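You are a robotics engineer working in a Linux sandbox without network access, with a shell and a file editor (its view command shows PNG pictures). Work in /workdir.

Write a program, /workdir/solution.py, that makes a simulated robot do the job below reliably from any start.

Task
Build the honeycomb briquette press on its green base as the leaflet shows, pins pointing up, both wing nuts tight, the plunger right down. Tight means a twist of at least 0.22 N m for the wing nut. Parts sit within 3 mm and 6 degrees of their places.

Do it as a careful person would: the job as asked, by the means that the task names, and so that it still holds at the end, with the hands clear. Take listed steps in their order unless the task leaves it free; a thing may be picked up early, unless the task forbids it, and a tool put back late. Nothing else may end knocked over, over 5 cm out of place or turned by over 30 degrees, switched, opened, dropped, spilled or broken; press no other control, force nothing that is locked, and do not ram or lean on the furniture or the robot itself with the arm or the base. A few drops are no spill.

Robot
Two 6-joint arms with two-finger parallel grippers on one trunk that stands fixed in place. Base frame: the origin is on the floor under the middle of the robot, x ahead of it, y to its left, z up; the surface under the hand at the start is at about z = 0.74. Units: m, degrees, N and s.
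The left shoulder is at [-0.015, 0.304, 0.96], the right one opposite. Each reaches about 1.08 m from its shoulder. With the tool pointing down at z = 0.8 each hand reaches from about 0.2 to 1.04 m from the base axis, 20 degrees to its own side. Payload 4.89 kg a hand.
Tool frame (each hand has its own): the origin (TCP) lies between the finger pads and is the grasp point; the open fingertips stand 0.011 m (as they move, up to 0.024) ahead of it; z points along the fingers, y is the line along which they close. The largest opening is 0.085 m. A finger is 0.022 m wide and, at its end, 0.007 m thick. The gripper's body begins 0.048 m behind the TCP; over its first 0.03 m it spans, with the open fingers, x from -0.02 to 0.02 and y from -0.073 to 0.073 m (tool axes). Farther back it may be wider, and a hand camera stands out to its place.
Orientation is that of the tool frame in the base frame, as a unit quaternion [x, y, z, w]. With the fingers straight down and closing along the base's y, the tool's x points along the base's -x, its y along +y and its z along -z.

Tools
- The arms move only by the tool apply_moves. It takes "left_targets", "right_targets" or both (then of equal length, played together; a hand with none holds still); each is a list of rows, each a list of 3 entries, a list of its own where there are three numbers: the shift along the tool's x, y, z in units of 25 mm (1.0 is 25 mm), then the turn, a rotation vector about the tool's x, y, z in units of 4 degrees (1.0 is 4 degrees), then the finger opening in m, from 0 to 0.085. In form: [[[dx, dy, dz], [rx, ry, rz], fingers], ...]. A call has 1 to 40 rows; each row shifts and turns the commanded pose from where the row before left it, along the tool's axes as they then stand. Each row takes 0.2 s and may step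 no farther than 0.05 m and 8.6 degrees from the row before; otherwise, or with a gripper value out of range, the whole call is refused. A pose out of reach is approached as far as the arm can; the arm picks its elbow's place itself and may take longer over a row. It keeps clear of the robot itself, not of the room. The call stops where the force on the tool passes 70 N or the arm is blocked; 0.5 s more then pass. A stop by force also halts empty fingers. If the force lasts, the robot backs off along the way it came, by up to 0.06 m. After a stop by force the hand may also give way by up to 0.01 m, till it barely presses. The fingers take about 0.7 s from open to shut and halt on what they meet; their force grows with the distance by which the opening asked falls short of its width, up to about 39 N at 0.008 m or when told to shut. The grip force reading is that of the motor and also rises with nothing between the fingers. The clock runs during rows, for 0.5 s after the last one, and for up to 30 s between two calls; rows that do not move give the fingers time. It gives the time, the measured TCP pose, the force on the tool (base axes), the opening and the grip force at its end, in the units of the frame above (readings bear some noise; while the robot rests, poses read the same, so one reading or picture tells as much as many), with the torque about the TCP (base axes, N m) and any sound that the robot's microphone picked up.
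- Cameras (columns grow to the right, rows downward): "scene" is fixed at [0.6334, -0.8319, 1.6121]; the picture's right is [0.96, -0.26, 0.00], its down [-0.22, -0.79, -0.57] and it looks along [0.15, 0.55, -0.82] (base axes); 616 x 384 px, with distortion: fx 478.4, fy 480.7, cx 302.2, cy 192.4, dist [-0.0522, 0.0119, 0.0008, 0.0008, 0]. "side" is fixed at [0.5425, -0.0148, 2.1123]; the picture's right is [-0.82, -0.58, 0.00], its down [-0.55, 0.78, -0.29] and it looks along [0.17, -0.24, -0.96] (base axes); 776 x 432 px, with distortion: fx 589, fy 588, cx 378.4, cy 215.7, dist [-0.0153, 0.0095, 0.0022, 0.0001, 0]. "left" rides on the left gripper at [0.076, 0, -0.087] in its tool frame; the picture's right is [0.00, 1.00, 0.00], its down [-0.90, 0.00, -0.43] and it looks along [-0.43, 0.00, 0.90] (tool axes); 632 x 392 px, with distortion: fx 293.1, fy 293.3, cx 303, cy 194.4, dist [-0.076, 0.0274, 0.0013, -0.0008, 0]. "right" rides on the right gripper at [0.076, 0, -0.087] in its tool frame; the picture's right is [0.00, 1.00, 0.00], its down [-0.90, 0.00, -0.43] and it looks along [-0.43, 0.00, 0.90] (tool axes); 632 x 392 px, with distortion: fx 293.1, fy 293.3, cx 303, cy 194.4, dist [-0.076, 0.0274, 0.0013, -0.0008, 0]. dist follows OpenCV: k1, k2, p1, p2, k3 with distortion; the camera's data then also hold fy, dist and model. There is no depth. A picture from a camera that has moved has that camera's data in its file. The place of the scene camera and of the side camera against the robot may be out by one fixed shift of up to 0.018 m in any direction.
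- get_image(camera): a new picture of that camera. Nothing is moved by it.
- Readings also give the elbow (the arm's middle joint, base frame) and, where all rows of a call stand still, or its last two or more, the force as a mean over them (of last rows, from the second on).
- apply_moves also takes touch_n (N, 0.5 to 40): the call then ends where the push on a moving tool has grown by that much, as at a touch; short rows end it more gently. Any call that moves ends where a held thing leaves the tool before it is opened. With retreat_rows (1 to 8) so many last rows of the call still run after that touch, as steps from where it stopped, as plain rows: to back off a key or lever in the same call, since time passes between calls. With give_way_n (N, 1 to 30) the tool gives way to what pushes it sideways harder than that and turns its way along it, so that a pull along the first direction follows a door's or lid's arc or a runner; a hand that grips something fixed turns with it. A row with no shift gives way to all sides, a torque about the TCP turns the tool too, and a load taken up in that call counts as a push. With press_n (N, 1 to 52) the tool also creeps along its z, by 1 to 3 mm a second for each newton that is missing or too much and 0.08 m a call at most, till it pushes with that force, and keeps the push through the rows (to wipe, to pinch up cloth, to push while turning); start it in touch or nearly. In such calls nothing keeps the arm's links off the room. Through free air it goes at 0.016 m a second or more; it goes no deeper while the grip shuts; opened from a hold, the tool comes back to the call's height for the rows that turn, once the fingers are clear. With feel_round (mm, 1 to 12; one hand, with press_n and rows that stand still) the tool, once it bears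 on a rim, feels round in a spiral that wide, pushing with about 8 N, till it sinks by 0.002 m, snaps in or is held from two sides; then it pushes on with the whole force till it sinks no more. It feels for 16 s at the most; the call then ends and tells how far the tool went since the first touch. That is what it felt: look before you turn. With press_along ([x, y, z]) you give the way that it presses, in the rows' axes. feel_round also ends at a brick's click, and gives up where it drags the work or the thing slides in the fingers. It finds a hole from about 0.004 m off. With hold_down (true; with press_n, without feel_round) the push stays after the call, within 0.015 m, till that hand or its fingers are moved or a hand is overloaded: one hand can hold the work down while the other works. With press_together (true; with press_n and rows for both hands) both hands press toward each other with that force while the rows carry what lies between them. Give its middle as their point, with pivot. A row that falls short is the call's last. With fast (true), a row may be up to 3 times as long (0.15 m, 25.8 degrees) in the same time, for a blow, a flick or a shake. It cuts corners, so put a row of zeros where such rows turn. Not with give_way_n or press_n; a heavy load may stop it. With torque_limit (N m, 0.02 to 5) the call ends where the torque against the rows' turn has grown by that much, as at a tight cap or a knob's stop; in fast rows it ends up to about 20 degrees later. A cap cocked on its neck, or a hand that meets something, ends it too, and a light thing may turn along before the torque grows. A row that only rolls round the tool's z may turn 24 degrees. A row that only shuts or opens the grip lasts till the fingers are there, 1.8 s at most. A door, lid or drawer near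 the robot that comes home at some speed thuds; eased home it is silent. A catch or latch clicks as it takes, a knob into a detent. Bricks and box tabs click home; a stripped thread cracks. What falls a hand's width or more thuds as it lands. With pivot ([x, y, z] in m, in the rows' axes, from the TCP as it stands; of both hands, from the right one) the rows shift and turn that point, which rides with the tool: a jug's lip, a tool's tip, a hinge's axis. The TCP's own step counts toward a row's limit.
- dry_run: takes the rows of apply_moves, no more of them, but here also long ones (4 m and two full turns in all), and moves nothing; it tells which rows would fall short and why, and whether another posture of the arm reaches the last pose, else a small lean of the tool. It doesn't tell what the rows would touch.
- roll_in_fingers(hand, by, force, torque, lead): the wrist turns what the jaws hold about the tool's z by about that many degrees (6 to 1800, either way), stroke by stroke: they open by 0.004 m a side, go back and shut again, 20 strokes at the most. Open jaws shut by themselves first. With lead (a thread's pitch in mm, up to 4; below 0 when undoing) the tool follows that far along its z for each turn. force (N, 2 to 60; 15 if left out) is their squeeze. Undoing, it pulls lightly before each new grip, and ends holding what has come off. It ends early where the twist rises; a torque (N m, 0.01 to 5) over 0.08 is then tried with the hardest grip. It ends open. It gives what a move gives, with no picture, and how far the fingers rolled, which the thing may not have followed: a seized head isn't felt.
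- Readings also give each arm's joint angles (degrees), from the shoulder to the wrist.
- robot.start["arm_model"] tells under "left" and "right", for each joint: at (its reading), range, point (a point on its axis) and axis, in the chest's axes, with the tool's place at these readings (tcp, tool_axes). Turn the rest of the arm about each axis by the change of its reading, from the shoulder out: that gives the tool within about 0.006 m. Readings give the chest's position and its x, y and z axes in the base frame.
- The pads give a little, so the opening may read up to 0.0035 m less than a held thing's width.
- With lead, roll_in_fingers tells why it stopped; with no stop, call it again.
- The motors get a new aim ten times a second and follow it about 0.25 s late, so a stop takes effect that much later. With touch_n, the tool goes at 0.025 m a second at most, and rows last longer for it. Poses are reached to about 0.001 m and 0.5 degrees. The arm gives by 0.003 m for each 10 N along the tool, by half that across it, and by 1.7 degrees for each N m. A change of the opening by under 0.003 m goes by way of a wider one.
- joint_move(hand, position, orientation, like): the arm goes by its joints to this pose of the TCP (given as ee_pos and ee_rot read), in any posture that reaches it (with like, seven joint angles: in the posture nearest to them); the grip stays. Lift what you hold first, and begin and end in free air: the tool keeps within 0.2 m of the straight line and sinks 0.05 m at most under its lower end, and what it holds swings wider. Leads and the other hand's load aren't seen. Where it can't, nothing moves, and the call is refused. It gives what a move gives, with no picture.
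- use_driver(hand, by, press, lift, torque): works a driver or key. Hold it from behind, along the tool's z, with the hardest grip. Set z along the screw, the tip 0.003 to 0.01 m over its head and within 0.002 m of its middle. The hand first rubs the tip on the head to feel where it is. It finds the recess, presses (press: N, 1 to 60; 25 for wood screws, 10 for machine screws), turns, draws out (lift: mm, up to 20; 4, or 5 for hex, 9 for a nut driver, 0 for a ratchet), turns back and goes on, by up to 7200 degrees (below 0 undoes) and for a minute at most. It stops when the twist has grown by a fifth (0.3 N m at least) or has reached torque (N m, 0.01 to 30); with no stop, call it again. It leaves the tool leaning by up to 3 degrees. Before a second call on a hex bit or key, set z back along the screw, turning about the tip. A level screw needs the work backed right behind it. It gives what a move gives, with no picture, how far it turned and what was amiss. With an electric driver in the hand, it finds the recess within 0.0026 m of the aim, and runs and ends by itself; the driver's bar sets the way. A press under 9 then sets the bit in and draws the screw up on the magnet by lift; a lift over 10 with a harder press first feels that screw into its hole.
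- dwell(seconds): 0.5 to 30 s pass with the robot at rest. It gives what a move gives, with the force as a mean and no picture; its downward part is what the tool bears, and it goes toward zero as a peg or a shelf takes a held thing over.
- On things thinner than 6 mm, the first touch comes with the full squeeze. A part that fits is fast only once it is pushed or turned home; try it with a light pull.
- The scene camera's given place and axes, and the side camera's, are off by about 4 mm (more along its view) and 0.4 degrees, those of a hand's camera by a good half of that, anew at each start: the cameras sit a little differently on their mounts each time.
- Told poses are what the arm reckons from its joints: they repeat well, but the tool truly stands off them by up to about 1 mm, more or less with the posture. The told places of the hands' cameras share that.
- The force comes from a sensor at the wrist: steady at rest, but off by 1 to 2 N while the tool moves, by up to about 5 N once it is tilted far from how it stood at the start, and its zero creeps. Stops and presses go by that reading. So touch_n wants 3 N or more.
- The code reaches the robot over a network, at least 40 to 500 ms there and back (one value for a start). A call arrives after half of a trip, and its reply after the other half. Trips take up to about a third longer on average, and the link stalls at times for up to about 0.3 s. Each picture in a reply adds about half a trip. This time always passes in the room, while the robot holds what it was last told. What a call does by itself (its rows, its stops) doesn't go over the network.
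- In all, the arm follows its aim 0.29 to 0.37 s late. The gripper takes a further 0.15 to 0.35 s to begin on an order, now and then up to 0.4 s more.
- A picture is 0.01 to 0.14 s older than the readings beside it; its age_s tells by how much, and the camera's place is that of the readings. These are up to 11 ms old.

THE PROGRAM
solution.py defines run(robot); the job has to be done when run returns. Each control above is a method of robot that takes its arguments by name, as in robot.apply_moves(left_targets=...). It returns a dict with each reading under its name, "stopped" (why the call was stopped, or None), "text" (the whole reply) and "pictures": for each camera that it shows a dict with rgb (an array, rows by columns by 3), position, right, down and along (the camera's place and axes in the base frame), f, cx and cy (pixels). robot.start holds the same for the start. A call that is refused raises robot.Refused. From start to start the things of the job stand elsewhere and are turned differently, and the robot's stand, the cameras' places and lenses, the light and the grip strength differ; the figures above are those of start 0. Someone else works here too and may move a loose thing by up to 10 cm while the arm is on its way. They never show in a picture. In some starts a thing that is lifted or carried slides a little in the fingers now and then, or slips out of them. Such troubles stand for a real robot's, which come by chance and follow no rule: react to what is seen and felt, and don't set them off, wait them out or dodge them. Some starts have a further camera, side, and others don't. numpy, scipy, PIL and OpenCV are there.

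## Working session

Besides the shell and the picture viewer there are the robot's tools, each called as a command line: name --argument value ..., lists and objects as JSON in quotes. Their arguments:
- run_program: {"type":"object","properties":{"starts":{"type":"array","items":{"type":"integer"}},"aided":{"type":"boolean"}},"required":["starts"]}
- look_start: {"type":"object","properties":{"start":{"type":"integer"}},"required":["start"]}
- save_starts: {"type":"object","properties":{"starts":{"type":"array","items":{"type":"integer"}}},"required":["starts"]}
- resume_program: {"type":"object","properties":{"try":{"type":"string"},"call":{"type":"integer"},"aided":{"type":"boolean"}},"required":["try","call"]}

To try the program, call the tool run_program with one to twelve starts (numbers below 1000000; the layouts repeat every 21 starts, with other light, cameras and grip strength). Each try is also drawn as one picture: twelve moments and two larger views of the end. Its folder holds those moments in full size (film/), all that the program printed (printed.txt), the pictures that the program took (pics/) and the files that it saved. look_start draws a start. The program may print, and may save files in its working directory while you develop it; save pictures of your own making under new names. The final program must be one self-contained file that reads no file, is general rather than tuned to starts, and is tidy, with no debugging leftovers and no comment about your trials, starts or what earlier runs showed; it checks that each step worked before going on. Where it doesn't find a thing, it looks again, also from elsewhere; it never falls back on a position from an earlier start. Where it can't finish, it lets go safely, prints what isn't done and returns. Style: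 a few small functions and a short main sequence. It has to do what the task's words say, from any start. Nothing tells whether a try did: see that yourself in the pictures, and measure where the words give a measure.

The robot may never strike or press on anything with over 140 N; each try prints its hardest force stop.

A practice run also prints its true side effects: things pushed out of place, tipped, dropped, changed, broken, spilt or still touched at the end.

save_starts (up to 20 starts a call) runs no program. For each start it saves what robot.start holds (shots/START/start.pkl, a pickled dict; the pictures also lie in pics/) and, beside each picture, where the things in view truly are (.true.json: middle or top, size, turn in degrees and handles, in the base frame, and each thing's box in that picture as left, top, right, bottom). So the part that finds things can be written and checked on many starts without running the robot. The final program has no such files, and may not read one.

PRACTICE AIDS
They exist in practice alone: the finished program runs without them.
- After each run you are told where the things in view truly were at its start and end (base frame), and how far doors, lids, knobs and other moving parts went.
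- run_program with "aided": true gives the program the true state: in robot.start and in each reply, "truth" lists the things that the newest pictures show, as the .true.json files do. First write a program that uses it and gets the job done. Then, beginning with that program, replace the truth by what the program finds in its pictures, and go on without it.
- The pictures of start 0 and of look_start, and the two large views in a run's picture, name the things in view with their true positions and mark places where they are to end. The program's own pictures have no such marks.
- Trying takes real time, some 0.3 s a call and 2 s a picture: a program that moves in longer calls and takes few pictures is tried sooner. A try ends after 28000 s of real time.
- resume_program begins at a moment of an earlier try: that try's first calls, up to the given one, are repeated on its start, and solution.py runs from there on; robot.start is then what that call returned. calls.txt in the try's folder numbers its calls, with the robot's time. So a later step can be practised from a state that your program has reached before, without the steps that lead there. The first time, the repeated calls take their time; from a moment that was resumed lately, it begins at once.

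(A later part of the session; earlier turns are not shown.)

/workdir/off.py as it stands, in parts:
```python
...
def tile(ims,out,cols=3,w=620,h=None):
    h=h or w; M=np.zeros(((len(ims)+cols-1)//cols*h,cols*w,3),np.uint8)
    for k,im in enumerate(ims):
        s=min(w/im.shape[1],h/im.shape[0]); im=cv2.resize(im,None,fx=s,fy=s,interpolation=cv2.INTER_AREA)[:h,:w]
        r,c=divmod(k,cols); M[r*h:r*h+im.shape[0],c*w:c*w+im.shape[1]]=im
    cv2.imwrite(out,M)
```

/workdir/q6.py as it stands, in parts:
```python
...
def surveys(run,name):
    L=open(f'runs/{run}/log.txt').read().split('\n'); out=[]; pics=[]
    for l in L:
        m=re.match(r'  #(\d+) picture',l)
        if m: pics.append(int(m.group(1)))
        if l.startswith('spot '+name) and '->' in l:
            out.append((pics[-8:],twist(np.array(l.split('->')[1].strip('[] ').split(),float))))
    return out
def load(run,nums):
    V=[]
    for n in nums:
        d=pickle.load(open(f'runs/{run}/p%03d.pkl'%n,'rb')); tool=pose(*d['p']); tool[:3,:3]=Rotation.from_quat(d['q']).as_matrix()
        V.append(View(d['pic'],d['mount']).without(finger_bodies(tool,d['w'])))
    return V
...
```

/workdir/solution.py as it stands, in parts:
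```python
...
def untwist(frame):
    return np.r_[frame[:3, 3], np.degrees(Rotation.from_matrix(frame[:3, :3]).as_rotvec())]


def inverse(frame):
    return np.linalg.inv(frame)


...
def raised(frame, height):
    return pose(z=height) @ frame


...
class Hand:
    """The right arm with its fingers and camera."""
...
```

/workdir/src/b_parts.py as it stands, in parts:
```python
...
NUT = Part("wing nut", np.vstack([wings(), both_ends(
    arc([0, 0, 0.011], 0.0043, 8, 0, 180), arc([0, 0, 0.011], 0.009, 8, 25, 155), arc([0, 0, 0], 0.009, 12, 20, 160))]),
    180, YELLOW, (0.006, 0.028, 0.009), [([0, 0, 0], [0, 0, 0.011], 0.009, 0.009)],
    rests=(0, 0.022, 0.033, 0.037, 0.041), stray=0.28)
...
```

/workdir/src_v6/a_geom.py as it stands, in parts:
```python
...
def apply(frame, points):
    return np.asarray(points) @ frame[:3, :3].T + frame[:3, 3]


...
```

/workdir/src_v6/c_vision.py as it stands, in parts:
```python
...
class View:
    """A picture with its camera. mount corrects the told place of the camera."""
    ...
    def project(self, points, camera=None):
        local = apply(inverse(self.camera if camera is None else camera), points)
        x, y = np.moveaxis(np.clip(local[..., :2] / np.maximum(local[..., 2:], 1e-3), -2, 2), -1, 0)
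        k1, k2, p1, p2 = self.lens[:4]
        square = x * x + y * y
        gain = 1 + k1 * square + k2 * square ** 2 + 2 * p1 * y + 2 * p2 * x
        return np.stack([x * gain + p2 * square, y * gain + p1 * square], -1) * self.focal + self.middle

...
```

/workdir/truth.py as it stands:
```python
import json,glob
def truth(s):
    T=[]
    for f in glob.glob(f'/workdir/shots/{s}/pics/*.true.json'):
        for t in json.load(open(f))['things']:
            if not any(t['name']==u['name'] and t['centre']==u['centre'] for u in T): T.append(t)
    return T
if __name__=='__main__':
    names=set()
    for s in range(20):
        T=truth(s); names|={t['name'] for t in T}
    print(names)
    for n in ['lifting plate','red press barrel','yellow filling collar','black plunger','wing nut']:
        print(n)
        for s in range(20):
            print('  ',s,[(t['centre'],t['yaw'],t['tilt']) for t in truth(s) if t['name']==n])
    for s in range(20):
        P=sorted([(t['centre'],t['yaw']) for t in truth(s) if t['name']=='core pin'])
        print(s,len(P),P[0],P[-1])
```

```bash
cd /workdir; tail -22 runs/022_start30/log.txt | sed -E 's/ +/ /g' | cut -c1-250; echo; grep -A5 '^shove' runs/022_start29/log.txt | grep apply | head -5 | sed -E 's/ +/ /g' | cut -c1-200; echo;  grep -A4 '^shove' runs/022_start31/log.txt | grep apply | sed -E 's/ +/ /g' | cut -c1-200;  grep -B3 'not close' runs/022_start31/log.txt | grep apply | sed -E 's/ +/ /g' | cut -c1-200
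cat > crop.py <<'E'
exec(open('q6.py').read().split("if __name__")[0])
from off import tile
def crops(run,nums,pt,h=70,size=230):
    ims=[]
    for n in nums:
        d=pickle.load(open(f'runs/{run}/p%03d.pkl'%n,'rb')); v=View(d['pic'],d['mount']); u=v.project(np.array([pt]))[0].round().astype(int)
        im=np.pad(d['pic']['rgb'][:,:,::-1],((400,400),(400,400),(0,0)))[u[1]+400-h:u[1]+400+h,u[0]+400-h:u[0]+400+h]
        if im.shape[:2]!=(2*h,2*h): im=np.zeros((2*h,2*h,3),np.uint8)
        ims.append(cv2.resize((255*(im/255.)**0.7).astype(np.uint8),(size,size),interpolation=cv2.INTER_CUBIC))
    return ims
E
python3 - <<'E'
exec(open('crop.py').read())
ims=[]
for run,k in (('022_start29',3),('022_start31',0),('022_start31',1)):
    nums,P=surveys(run,'wing nut')[k]; ims+=crops(run,nums,apply(P,NUT.middle))
tile(ims,'v/a.png',8,230,230)
E
```

```text
easiest pin [ 0.6576 -0.3876 0.74 0. 0. 14.6952] margin 0.0069 roll -85
 #151 apply 5 t447.2 [0.9195, -0.4686, 0.7824] F [-0.4, -1.7, 0.0] T [0.2, 0.02, 0.08] w 0.0115 33.6 q6 152.5 
route pin foot 0.897 24
 #152 apply 40 t456.4 [0.6526, -0.3673, 0.925] F [-2.8, -1.3, 1.2] T [0.32, -0.11, 0.31] w 0.0115 33.7 q6 85.3 
 #153 apply 4 t458.2 [0.6519, -0.3676, 0.8482] F [-2.1, -1.5, 1.5] T [0.36, -0.06, 0.26] w 0.0115 33.8 q6 85.3 
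 #154 apply 3 {'touch_n': 6} t459.9 [0.6516, -0.3676, 0.844] F [-2.0, -1.6, 0.8] T [0.28, -0.07, 0.24] w 0.0115 33.4 q6 85.3 
 #155 apply 4 {'touch_n': 6} t461.7 [0.6522, -0.3679, 0.8398] F [-1.8, -1.4, 0.4] T [0.23, -0.07, 0.21] w 0.0115 34.2 q6 85.2 
 #156 apply 3 {'touch_n': 6} t463.3 [0.6522, -0.3679, 0.8367] F [-2.0, -1.5, 0.3] T [0.2, -0.09, 0.23] w 0.0115 33.7 q6 85.2 
 #157 apply 26 {'touch_n': 6} t468.4 [0.6523, -0.3683, 0.8206] F [-2.1, -1.2, 2.2] T [0.18, -0.1, 0.26] w 0.0115 34.1 q6 85.1 stopped in row 21 (right hand): TOUCH
lowered [-0.2 -0.8 0.3 | 0.2 0.1 0.0] [-2.1 -1.2 2.2] [ 0.18 -0.1 0.26]
 #158 apply 2 t470.0 [0.6523, -0.3683, 0.8206] F [-2.3, -1.0, 1.8] T [0.24, -0.08, 0.26] w 0.0147 0.2 q6 85.1 
 #159 apply 7 t472.4 [0.6414, -0.3264, 0.8453] F [-2.4, -2.4, 1.1] T [0.28, -0.11, 0.31] w 0.0147 0.0 q6 93.5 
 #160 picture
placed pin [0.6409] [0.8 -0.6 1.0 | -0.0 -0.1 0.0]
take pin [ 0.6576 -0.3876 0.74 -0. -0. -105.3048] margin 0.0077 lean 0 way [0. 0. 0.061 0. 0. 0. ]
 #161 apply 19 t474.9 [0.6412, -0.3265, 0.903] F [-1.9, -1.8, 1.0] T [0.24, -0.08, 0.22] w 0.0256 0.0 q6 93.5 
TROUBLE pin the hand did not get to its goal
 #162 apply 2 t476.8 [0.6413, -0.3265, 0.903] F [-2.0, -1.3, 1.2] T [0.22, -0.08, 0.21] w 0.0155 0.1 q6 93.6 
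 #163 apply 6 t478.0 [0.6413, -0.3264, 0.903] F [-2.2, -1.4, 1.4] T [0.22, -0.1, 0.24] w 0.0155 0.2 q6 93.6 
 #164 apply 23 t479.9 [0.6413, -0.3265, 0.903] F [-2.4, -1.7, 1.3] T [0.25, -0.1, 0.28] w 0.0853 0.2 q6 93.6 
GIVE UP the hand did not get to its goal
 #165 apply 5 t481.1 [0.6413, -0.3265, 0.903] F [-2.4, -1.6, 1.3] T [0.23, -0.1, 0.27] w 0.0853 0.1 q6 93.6 

 #513 apply 13 t1281.6 [0.7592, -0.4925, 0.8168] F [1.4, -0.4, 0.6] T [0.08, 0.22, 0.01] w 0.0 18.6 q6 -120.5 
 #514 apply 9 {'touch_n': 6} t1284.1 [0.7583, -0.4924, 0.7869] F [1.5, -0.6, 1.0] T [0.11, 0.22, 0.0] w 0.0 18.2 q6 -120.6 
 #515 apply 17 {'touch_n': 6} t1285.4 [0.7536, -0.4927, 0.7865] F [3.2, -0.8, 0.8] T [0.21, 0.28, 0.01] w 0.0 18.5 q6 -120.7 stopped in row 3 (right hand): TOUCH
 #516 apply 3 t1286.7 [0.7533, -0.4925, 0.8364] F [1.1, -0.5, -0.1] T [0.1, 0.16, 0.01] w 0.0 18.6 q6 -120.7 
 #517 apply 29 t1293.3 [0.8061, -0.4384, 1.0114] F [1.4, -0.6, 0.1] T [0.1, 0.18, 0.0] w 0.0848 0.0 q6 33.1 

 #380 apply 16 t1038.1 [0.8882, -0.3712, 0.8145] F [-0.7, 0.0, 0.2] T [-0.03, -0.11, 0.0] w 0.0 15.0 q6 8.9 
 #381 apply 9 {'touch_n': 6} t1040.9 [0.8885, -0.3711, 0.7856] F [-1.0, -0.1, 2.7] T [-0.02, -0.16, 0.0] w 0.0 15.9 q6 8.9 
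 #382 apply 17 {'touch_n': 6} t1042.5 [0.8896, -0.365, 0.7855] F [-0.3, 1.9, 3.2] T [-0.01, -0.04, -0.03] w 0.0 14.9 q6 9.2 stopped in row 4 (right hand): TOUCH
 #383 apply 3 t1044.2 [0.8893, -0.3666, 0.8344] F [-0.4, 0.1, 0.3] T [-0.05, -0.07, -0.01] w 0.0 14.6 q6 9.2 
 #432 apply 13 t1222.8 [0.8879, -0.3815, 0.8144] F [-0.7, -0.3, 1.2] T [0.04, -0.11, 0.02] w 0.0 16.0 q6 5.1 
 #433 apply 9 {'touch_n': 6} t1225.7 [0.8881, -0.3815, 0.7855] F [-0.8, 0.3, 0.3] T [-0.05, -0.11, 0.01] w 0.0 15.9 q6 5.2 
 #434 apply 17 {'touch_n': 6} t1228.5 [0.8933, -0.3554, 0.7859] F [-0.3, -0.2, 0.3] T [0.02, -0.03, 0.01] w 0.0 16.6 q6 7.0 stopped in row 9 (right hand): TOUCH
 #435 apply 3 t1230.1 [0.8933, -0.3559, 0.8352] F [0.0, -0.4, -0.1] T [0.06, 0.0, 0.01] w 0.0 16.1 q6 7.0 
 #359 apply 2 t964.7 [0.895, -0.342, 0.8151] F [-1.1, -0.1, 0.5] T [-0.02, -0.15, 0.01] w 0.05 0.0 q6 7.5 
 #360 apply 9 {'touch_n': 8} t967.5 [0.8974, -0.3428, 0.7861] F [-0.3, 0.4, 0.7] T [-0.09, -0.03, 0.0] w 0.05 0.0 q6 7.5 
 #361 apply 2 t969.5 [0.8975, -0.3412, 0.787] F [0.3, 2.9, 1.2] T [0.04, -0.17, 0.02] w 0.0168 20.8 q6 7.5 stopped in row 2 (right hand): the held thing left the tool; the commanded pose is now the me
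 #503 apply 2 t1476.8 [0.8882, -0.3332, 0.8279] F [-1.2, -0.4, 0.6] T [0.05, -0.18, 0.02] w 0.0504 0.1 q6 2.8 
 #504 apply 9 {'touch_n': 8} t1479.6 [0.8909, -0.3336, 0.7987] F [-0.7, 1.1, -0.1] T [-0.18, -0.11, 0.0] w 0.0504 0.1 q6 2.8 
 #505 apply 2 t1481.6 [0.8909, -0.3338, 0.7988] F [-0.8, -0.4, 0.3] T [-0.02, -0.16, 0.0] w 0.0168 21.1 q6 2.8 
```

View /workdir/v/a.png

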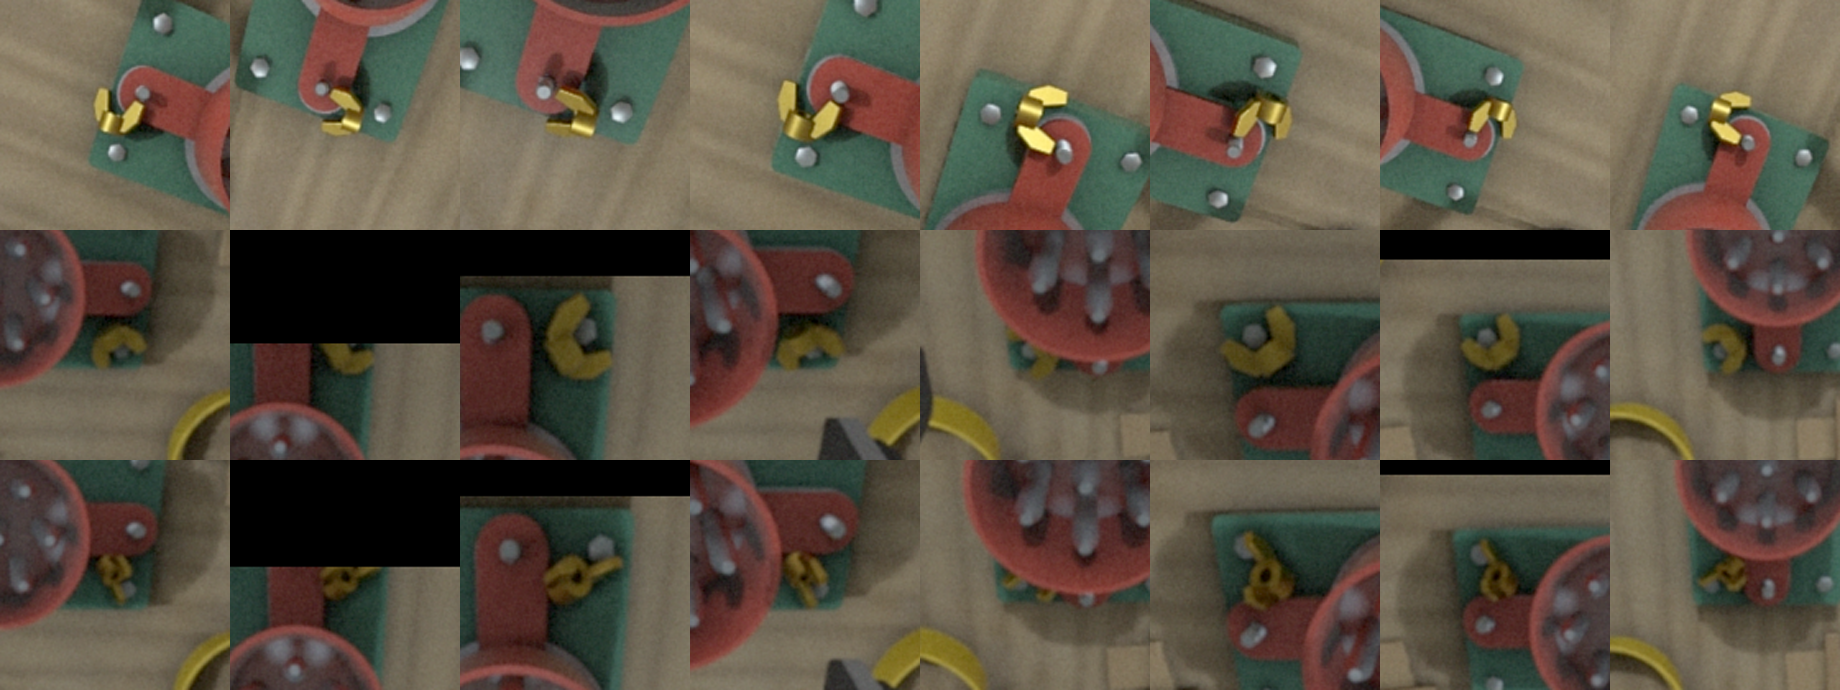

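```bash
cd /workdir; python3 - <<'E'
import pickle,numpy as np
for s in range(20):
    d=pickle.load(open(f'shots/{s}/start.pkl','rb')); print(s,d['left_ee_pos'],d['left_elbow'],d['right_ee_pos'],end=' | ' if s%2==0 else '\n')
E
cat > x8.py <<'E'

def run(robot):
    h = Hand(robot)
    def dry():
        st = untwist(inverse(h.tool) @ raised(h.tool, 0.03))
        print(robot.dry_run(right_targets=[[list(st[:3] / 0.025), [0, 0, 0], 0.02]] * 6)['text'][:500])
    dry()
    r = robot.apply_moves(left_targets=[[[0.4, 0.4, -1], [0, 0, 0], 0.085]] * 8)
    print(r['left_ee_pos'], r['left_elbow'], r['stopped'], r['left_force'])
    dry()
E
cat src/*.py x8.py > solution.py
```

```text
0 [0.4743, -0.0057, 1.1034] [0.13, 0.367, 1.3759] [0.4769, -0.3918, 1.0313] | 1 [0.5592, 0.0308, 1.0412] [0.179, 0.3552, 1.363] [0.5318, -0.4789, 1.0059]
2 [0.5604, 0.0131, 1.0184] [0.1911, 0.345, 1.3571] [0.5003, -0.5326, 1.0477] | 3 [0.5954, 0.0307, 1.005] [0.2121, 0.344, 1.3502] [0.4301, -0.4566, 0.9946]
4 [0.561, -0.0032, 1.0578] [0.192, 0.341, 1.3559] [0.5601, -0.5737, 1.0492] | 5 [0.4742, 0.0103, 1.1001] [0.122, 0.3741, 1.378] [0.4907, -0.3525, 1.0198]
6 [0.558, 0.0523, 1.0604] [0.165, 0.3661, 1.368] [0.4198, -0.4723, 1.0491] | 7 [0.56, 0.02, 1.0535] [0.1821, 0.351, 1.3611] [0.5005, -0.4791, 1.0006]
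8 [0.474, -0.011, 1.104] [0.133, 0.364, 1.3752] [0.5399, -0.4909, 1.0261] | 9 [0.4727, 0.0406, 1.1042] [0.1041, 0.388, 1.382] [0.519, -0.449, 1.1037]
10 [0.5593, 0.0316, 1.0922] [0.1721, 0.358, 1.3651] [0.5821, -0.4786, 1.0633] | 11 [0.4719, -0.04, 1.102] [0.147, 0.3489, 1.3699] [0.4709, -0.5099, 1.0537]
12 [0.5578, 0.0547, 1.0801] [0.161, 0.3681, 1.3689] [0.5112, -0.491, 1.0065] | 13 [0.5573, 0.0554, 1.0783] [0.161, 0.3679, 1.3701] [0.4823, -0.5122, 1.0424]
14 [0.5597, -0.0214, 1.0525] [0.1999, 0.3321, 1.352] [0.5849, -0.4738, 1.0072] | 15 [0.5603, 0.0033, 1.0816] [0.1859, 0.3451, 1.3589] [0.4793, -0.4088, 1.1028]
16 [0.5604, 0.0108, 1.0751] [0.184, 0.348, 1.3601] [0.5529, -0.5253, 1.0573] | 17 [0.5601, 0.0197, 1.0478] [0.183, 0.351, 1.3612] [0.5721, -0.5164, 1.0142]
18 [0.5597, 0.0403, 1.0823] [0.1693, 0.362, 1.367] [0.4612, -0.4989, 1.0126] | 19 [0.5562, 0.0694, 1.0435] [0.1591, 0.3711, 1.3697] [0.5385, -0.5103, 1.0811]
```

resume_program --try "022_start30" --call 160

```text
start 30: the program ran to its end; ended at 477 s after 3 calls; force stops 0; side effects: none; picture: runs/023_start30/film.png
truly, at the start (base frame, m): lifting plate middle [0.884, -0.176, 0.757], turned -45.0 degrees; core pin middle [0.757, -0.182, 0.789], turned -111.0 degrees; core pin middle [0.746, -0.212, 0.789], turned -111.0 degrees; core pin middle [0.734, -0.242, 0.789], turned -111.0 degrees; core pin middle [0.723, -0.271, 0.789], turned -111.0 degrees; core pin middle [0.711, -0.301, 0.789], turned -111.0 degrees; core pin middle [0.7, -0.331, 0.789], turned -111.0 degrees; core pin middle [0.688, -0.361, 0.789], turned -111.0 degrees; red press barrel middle [0.638, -0.454, 0.775], turned 139.0 degrees; yellow filling collar middle [1.03, -0.323, 0.757], turned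 -145.0 degrees; black plunger middle [0.802, -0.553, 0.811], turned 29.0 degrees; wing nut middle [0.943, -0.395, 0.752], turned -76.0 degrees; wing nut middle [0.846, -0.443, 0.752], turned -104.0 degrees; yellow guard plate middle [0.545, -0.608, 0.781], turned -135.0 degrees; yellow guard plate middle [0.58, -0.643, 0.781], turned -135.0 degrees; white geared roller middle [0.472, -0.57, 0.769], turned 135.0 degrees
truly, at the end (base frame, m): lifting plate middle [0.814, -0.374, 0.765], turned 45.0 degrees; core pin middle [0.757, -0.182, 0.789], turned -111.0 degrees; core pin middle [0.746, -0.212, 0.789], turned -111.0 degrees; core pin middle [0.734, -0.242, 0.789], turned -111.0 degrees; core pin middle [0.723, -0.271, 0.789], turned -111.0 degrees; core pin middle [0.658, -0.389, 0.783], turned 60.0 degrees; core pin middle [0.82, -0.401, 0.791], turned 104.0 degrees; core pin middle [0.688, -0.361, 0.789], turned -111.0 degrees; red press barrel middle [0.638, -0.454, 0.775], turned 139.0 degrees; yellow filling collar middle [1.03, -0.323, 0.757], turned -145.0 degrees; black plunger middle [0.802, -0.553, 0.811], turned 29.0 degrees; wing nut middle [0.943, -0.395, 0.752], turned -76.0 degrees; wing nut middle [0.869, -0.459, 0.752], turned 135.0 degrees; pin block middle [0.723, -0.271, 0.752], turned -111.0 degrees; plate rest middle [0.884, -0.176, 0.747], turned -135.0 degrees; red geared roller middle [0.409, -0.523, 0.769], turned -45.0 degrees
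right hand would fall short: row 3, 4, 5, 6 (row 3: the arm would meet the other arm; short by 0.03 m and 0.0 degrees; no clear posture reaches the last pose from here; it does with the tool turned by [-2.0, 7.0, -13.0] degrees about the base axes)
[0.4801, 0.0638, 1.2521] [0.1088, 0.388, 1.3811] None [0.7, -0.1, -0.7]
every row is in reach
```

```bash
cd /workdir && ls && wc -l src/*.py && cat src/a_geom.py src/b_parts.py
```

```text
__pycache__
base0.npy
bases.pkl
cal0.npy
crop.py
dev_tail.py
ed.py
ev.sh
h1.py
h2.py
h3.py
h4.py
h5.py
h6.py
h7.py
hunt_2.pkl
hunt_8.pkl
lay.pkl
lay.py
lg.sh
lib0.py
m1.py
m2.py
m3.py
m4.py
m5.py
mk.sh
mont.py
o1.txt
o2.txt
off.py
p0.py
p1.py
p2.py
p3.py
p4.py
p5.py
pics
pins_true.pkl
q1.py
q2.py
q3.py
q4.py
q5.py
q6.py
q7.py
q8.py
q9.py
r1.py
r10.py
r11.py
r12.py
r13.py
r14.py
r15.py
r16.py
r17.py
r18.py
r19.py
r2.py
r20.py
r3.py
r4.py
r5.py
r6.py
r7.py
r8.py
r9.py
runs
shots
show.py
solution.py
src
src_v1
src_v2
src_v3
src_v4
src_v5
src_v6
start0
sv.py
t1.py
t10.py
t11.py
t12.py
t2.py
t3.py
t4.py
t5.py
t6.py
t7.py
t8.py
t9.py
truth.py
v
vis0.py
x1.py
x2.py
x3.py
x4.py
x5.py
x5a.py
x6.py
x7.py
x7a.py
x8.py
zoom.py
   92 src/a_geom.py
  136 src/b_parts.py
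  311 src/c_vision.py
  139 src/d_hand.py
  225 src/e_bench.py
  345 src/f_grip.py
  148 src/g_job.py
 1396 total
"""Builds the honeycomb briquette press with the right arm and its hand camera.

Every part has a wire model. It is found by colour, matched by its edges, looked at
again just before it is gripped, measured in the hand, set down by touch and checked.
Poses are 4 x 4 matrices in the robot's base frame; lengths are in m, angles in degrees.
"""
from contextlib import suppress
from copy import copy
from dataclasses import dataclass, field, replace
from functools import cached_property
from itertools import product
from operator import itemgetter

import cv2
import numpy as np
from scipy.ndimage import grey_closing, grey_erosion, maximum_filter
from scipy.spatial import cKDTree
from scipy.spatial.transform import Rotation


class Trouble(Exception):
    """A step did not work."""


# ---------------------------------------------------------------- geometry

def pose(x=0.0, y=0.0, z=0.0, yaw=0.0):
    return twist([x, y, z, 0, 0, yaw])


def twist(values):
    """The pose made of a shift and a rotation vector."""
    result = np.eye(4)
    result[:3, :3] = Rotation.from_rotvec(np.radians(values[3:])).as_matrix()
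    result[:3, 3] = values[:3]
    return result


def untwist(frame):
    return np.r_[frame[:3, 3], np.degrees(Rotation.from_matrix(frame[:3, :3]).as_rotvec())]


def inverse(frame):
    return np.linalg.inv(frame)


def apply(frame, points):
    return np.asarray(points) @ frame[:3, :3].T + frame[:3, 3]


def apply_each(frames, points):
    return points @ frames[:, :3, :3].transpose(0, 2, 1) + frames[:, None, :3, 3]


def raised(frame, height):
    return pose(z=height) @ frame


def heading(vector):
    return np.degrees(np.arctan2(vector[1], vector[0]))


def yaw_of(frame):
    return heading(frame[:3, 0])


def tilt_of(frame):
    return np.degrees(np.arccos(np.clip(frame[2, 2], -1, 1)))


def wrap(angle, period=360):
    return (angle + period / 2) % period - period / 2


def unit(vectors):
    return vectors / (np.linalg.norm(vectors, axis=-1, keepdims=True) + 1e-12)


def polar(radius, angle, z=0.0):
    angle = np.radians(angle)
    return np.stack(np.broadcast_arrays(radius * np.cos(angle), radius * np.sin(angle), z), -1)


def best_of(results):
    """Of results that begin with a score, the one with the highest."""
    return max(results, key=itemgetter(0))


def apart(first, second):
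    """Level distance between two poses."""
    return np.linalg.norm(first[:2, 3] - second[:2, 3])


# ---------------------------------------------------------------- the parts

def arc(centre, radius, count, start=0, end=360):
    """Edge points with their directions, six numbers each."""
    angles = start + (np.arange(count) + 0.5) * (end - start) / count
    return np.c_[centre + polar(radius, angles), polar(1, angles + 90)]


def line(start, end, count):
    start, end = np.array(start, float), np.array(end, float)
    share = (np.arange(count)[:, None] + 0.5) / count
    return np.c_[start + share * (end - start), np.tile(unit(end - start), (count, 1))]


def both_ends(*edges):
    """The edges together with their copy half a turn round."""
    edges = np.vstack(edges)
    return np.vstack([edges, edges * [-1, -1, 1, -1, -1, 1]])


def thinned(points):
    return points[np.unique(np.round(points / 0.003), axis=0, return_index=True)[1]]


def dotted(edges):
    return thinned(np.vstack([edges[:, :3] + along * edges[:, 3:] for along in (0, -0.002, 0.002, -0.004, 0.004)]))


def honeycomb(radius, z):
    return np.vstack([arc(hole + [0, 0, z], radius, 12) for hole in HOLES])


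def ears(z, hole):
    return both_ends(arc([STUD, 0, z], hole, 14), arc([0.087, 0, z], 0.016, 10, -90, 90),
                     *[line([0.054, y, z], [0.087, y, z], 6) for y in (-0.016, 0.016)])


def wings():
    corners = [(0.0055, 0.011), (0.0111, 0.0237), (0.0177, 0.0237), (0.0188, 0.0135), (0.0132, 0.001)]
    return both_ends(*[line([a[0], y, a[1]], [b[0], y, b[1]], 3)
                       for a, b in zip(corners, corners[1:]) for y in (-0.0019, 0.0019)],
                     *[line([x, -0.0015, z], [x, 0.0015, z], 3) for x, z in corners[1:4]])


@dataclass
class Part:
    """A part's shape about the middle of its foot, and its colour."""
    name: str
    edges: np.ndarray
    period: float                               # it looks the same after this turn; 0 if round
    colour: tuple = ()                          # ranges of log(R/G) and log(G/B)
    patch: tuple = ()                           # radii with and without that colour, and their height
    rods: list = field(default_factory=list)    # round bodies: both ends, the radius at each
    rests: tuple = (0,)                         # heights over the table at which it may stand, as laid out first
    sunk: float = 0.0                           # so much of it may be hidden in a hole while it stands
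    stray: float = 0.36                         # it is looked for up to this far from the base

    def outline(self, eye):
        """The edges that can be seen from eye, the flanks of the round bodies among them."""
        edges = [self.edges]
        for start, end, first, last in self.rods:
            start, end = np.array(start), np.array(end)
            axis = unit(end - start)
            toward = eye - start - (eye - start) @ axis * axis
            sine = min(first / (np.linalg.norm(toward) + 1e-9), 1.0)
            for side in (-1, 1):
                out = unit(toward) * sine + side * np.cross(axis, unit(toward)) * np.sqrt(1 - sine ** 2)
                edges.append(line(start + first * out, end + last * out, 2 + int((end - start) @ axis / 0.006)))
        edges = np.vstack(edges)
        rays = edges[:, None, :3] + unit(eye - edges[:, None, :3]) * np.arange(0.003, 0.16, 0.004)[:, None]
        for start, end, first, last in self.rods:
            span = np.subtract(end, start)
            share = (rays - start) @ span / (span @ span)
            off = np.linalg.norm(rays - start - share[..., None] * span, axis=-1)
            seen = ~((share > 0) & (share < 1) & (off < 0.93 * (first + share * (last - first)))).any(1)
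            edges, rays = edges[seen], rays[seen]
        return edges

    @cached_property
    def surface(self):
        """Points all along the part's edges, flanks and foot."""
        foot = self.edges[self.edges[:, 2] == self.edges[:, 2].min()] * [1, 1, 0, 1, 1, 1]
        return dotted(np.vstack([foot] + [self.outline(eye) for eye in polar(0.3, np.arange(0, 360, 72), 0.3)]))

    @cached_property
    def middle(self):
        return self.surface.mean(0)

    @cached_property
    def outlines(self):
        """A few points of the outline as it is seen from each of the SIDES."""
        return np.array([edges[np.linspace(0, len(edges) - 1, 28).astype(int)]
                         for edges in map(self.outline, self.middle + 0.3 * SIDES)])

    @cached_property
    def solid(self):
        """The surface, with the faces within its edges filled in."""
        rim = dotted(self.edges)
        return thinned(np.vstack([self.surface] + [rim * [share, share, 1] for share in np.linspace(1, 0, 30)]))


SIDES = unit(np.random.default_rng(0).normal(size=(400, 3)))
STUD = 0.088                                    # the studs' distance from the middle of the base
HOLES = np.vstack([[0, 0, 0], polar(0.028, np.arange(0, 360, 60))])
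BASE_HEIGHT = 0.022
SLOTS = 0.032 * np.arange(-3, 4)                # along the pin block
GREY = ((-0.3, 0.07), (-0.25, 0.08))
YELLOW = ((-0.05, 0.5), (0.6, 4))

BASE = Part("base", np.vstack([honeycomb(0.0065, 0), both_ends(
    line([-0.1, 0.057, 0], [0.1, 0.057, 0], 16), line([0.107, -0.05, 0], [0.107, 0.05, 0], 8))]),
    180, ((-2, -0.25), (0, 0.5)), (0.045, 0.125, 0),
    [([x, 0, 0], [x, 0, 0.024], 0.004, 0.004) for x in (-STUD, STUD)])
PLATE = Part("lifting plate", np.vstack([honeycomb(0.007, 0.006), ears(0.006, 0.005), both_ends(
    arc([0, 0, 0.006], 0.052, 20, 22, 158))]), 180, GREY, (0.043, 0.064, 0.006), rests=(0.014, 0))
OTHER_FACE = twist([0, 0, 0.012, 180, 0, 0])    # the plate looks the same from both
PIN = Part("pin", np.vstack([arc([0, 0, 0.086], 0.0024, 14), arc([0, 0, 0], 0.006, 14)]), 0, sunk=0.02, stray=0.25,
           rests=(0.006, 0, 0.008, 0.022, 0.024, 0.028),
           rods=[([0, 0, 0], [0, 0, 0.076], 0.006, 0.006), ([0, 0, 0.076], [0, 0, 0.086], 0.006, 0.0024)])
END_FOR_END = twist([0, 0, 0.086, 0, 180, 0])
RACK = Part("pin block", both_ends(line([-0.112, 0.024, 0.024], [0.112, 0.024, 0.024], 24),
                                   line([0.112, -0.024, 0.024], [0.112, 0.024, 0.024], 6)), 180)
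BARREL = Part("barrel", np.vstack([arc([0, 0, 0.07], 0.048, 40), arc([0, 0, 0.07], 0.045, 40), ears(0.005, 0.0048)]),
              180, ((0.35, 3), (-0.3, 0.6)), (0.04, 0.075, 0.06), [([0, 0, 0.005], [0, 0, 0.069], 0.048, 0.048)])
NUT = Part("wing nut", np.vstack([wings(), both_ends(
    arc([0, 0, 0.011], 0.0043, 8, 0, 180), arc([0, 0, 0.011], 0.009, 8, 25, 155), arc([0, 0, 0], 0.009, 12, 20, 160))]),
    180, YELLOW, (0.006, 0.028, 0.009), [([0, 0, 0], [0, 0, 0.011], 0.009, 0.009)],
    rests=(0, 0.022, 0.033, 0.037, 0.041), stray=0.28)
COLLAR = Part("collar", np.vstack([arc([0, 0, 0.034], 0.062, 60), arc([0, 0, 0.012], 0.045, 30)]),
              0, YELLOW, (0.055, 0.078, 0.026), stray=0.31)
PLUNGER = Part("plunger", np.vstack([honeycomb(0.0072, 0.006), arc([0, 0, 0.006], 0.044, 36)]),
               180, GREY, (0.039, 0.056, 0.006),
               [([0, -0.05, 0.132], [0, 0.05, 0.132], 0.011, 0.011)]
               + [([0, y, 0.006], [0, y, 0.122], 0.003, 0.003) for y in (-0.037, 0.037)])
```

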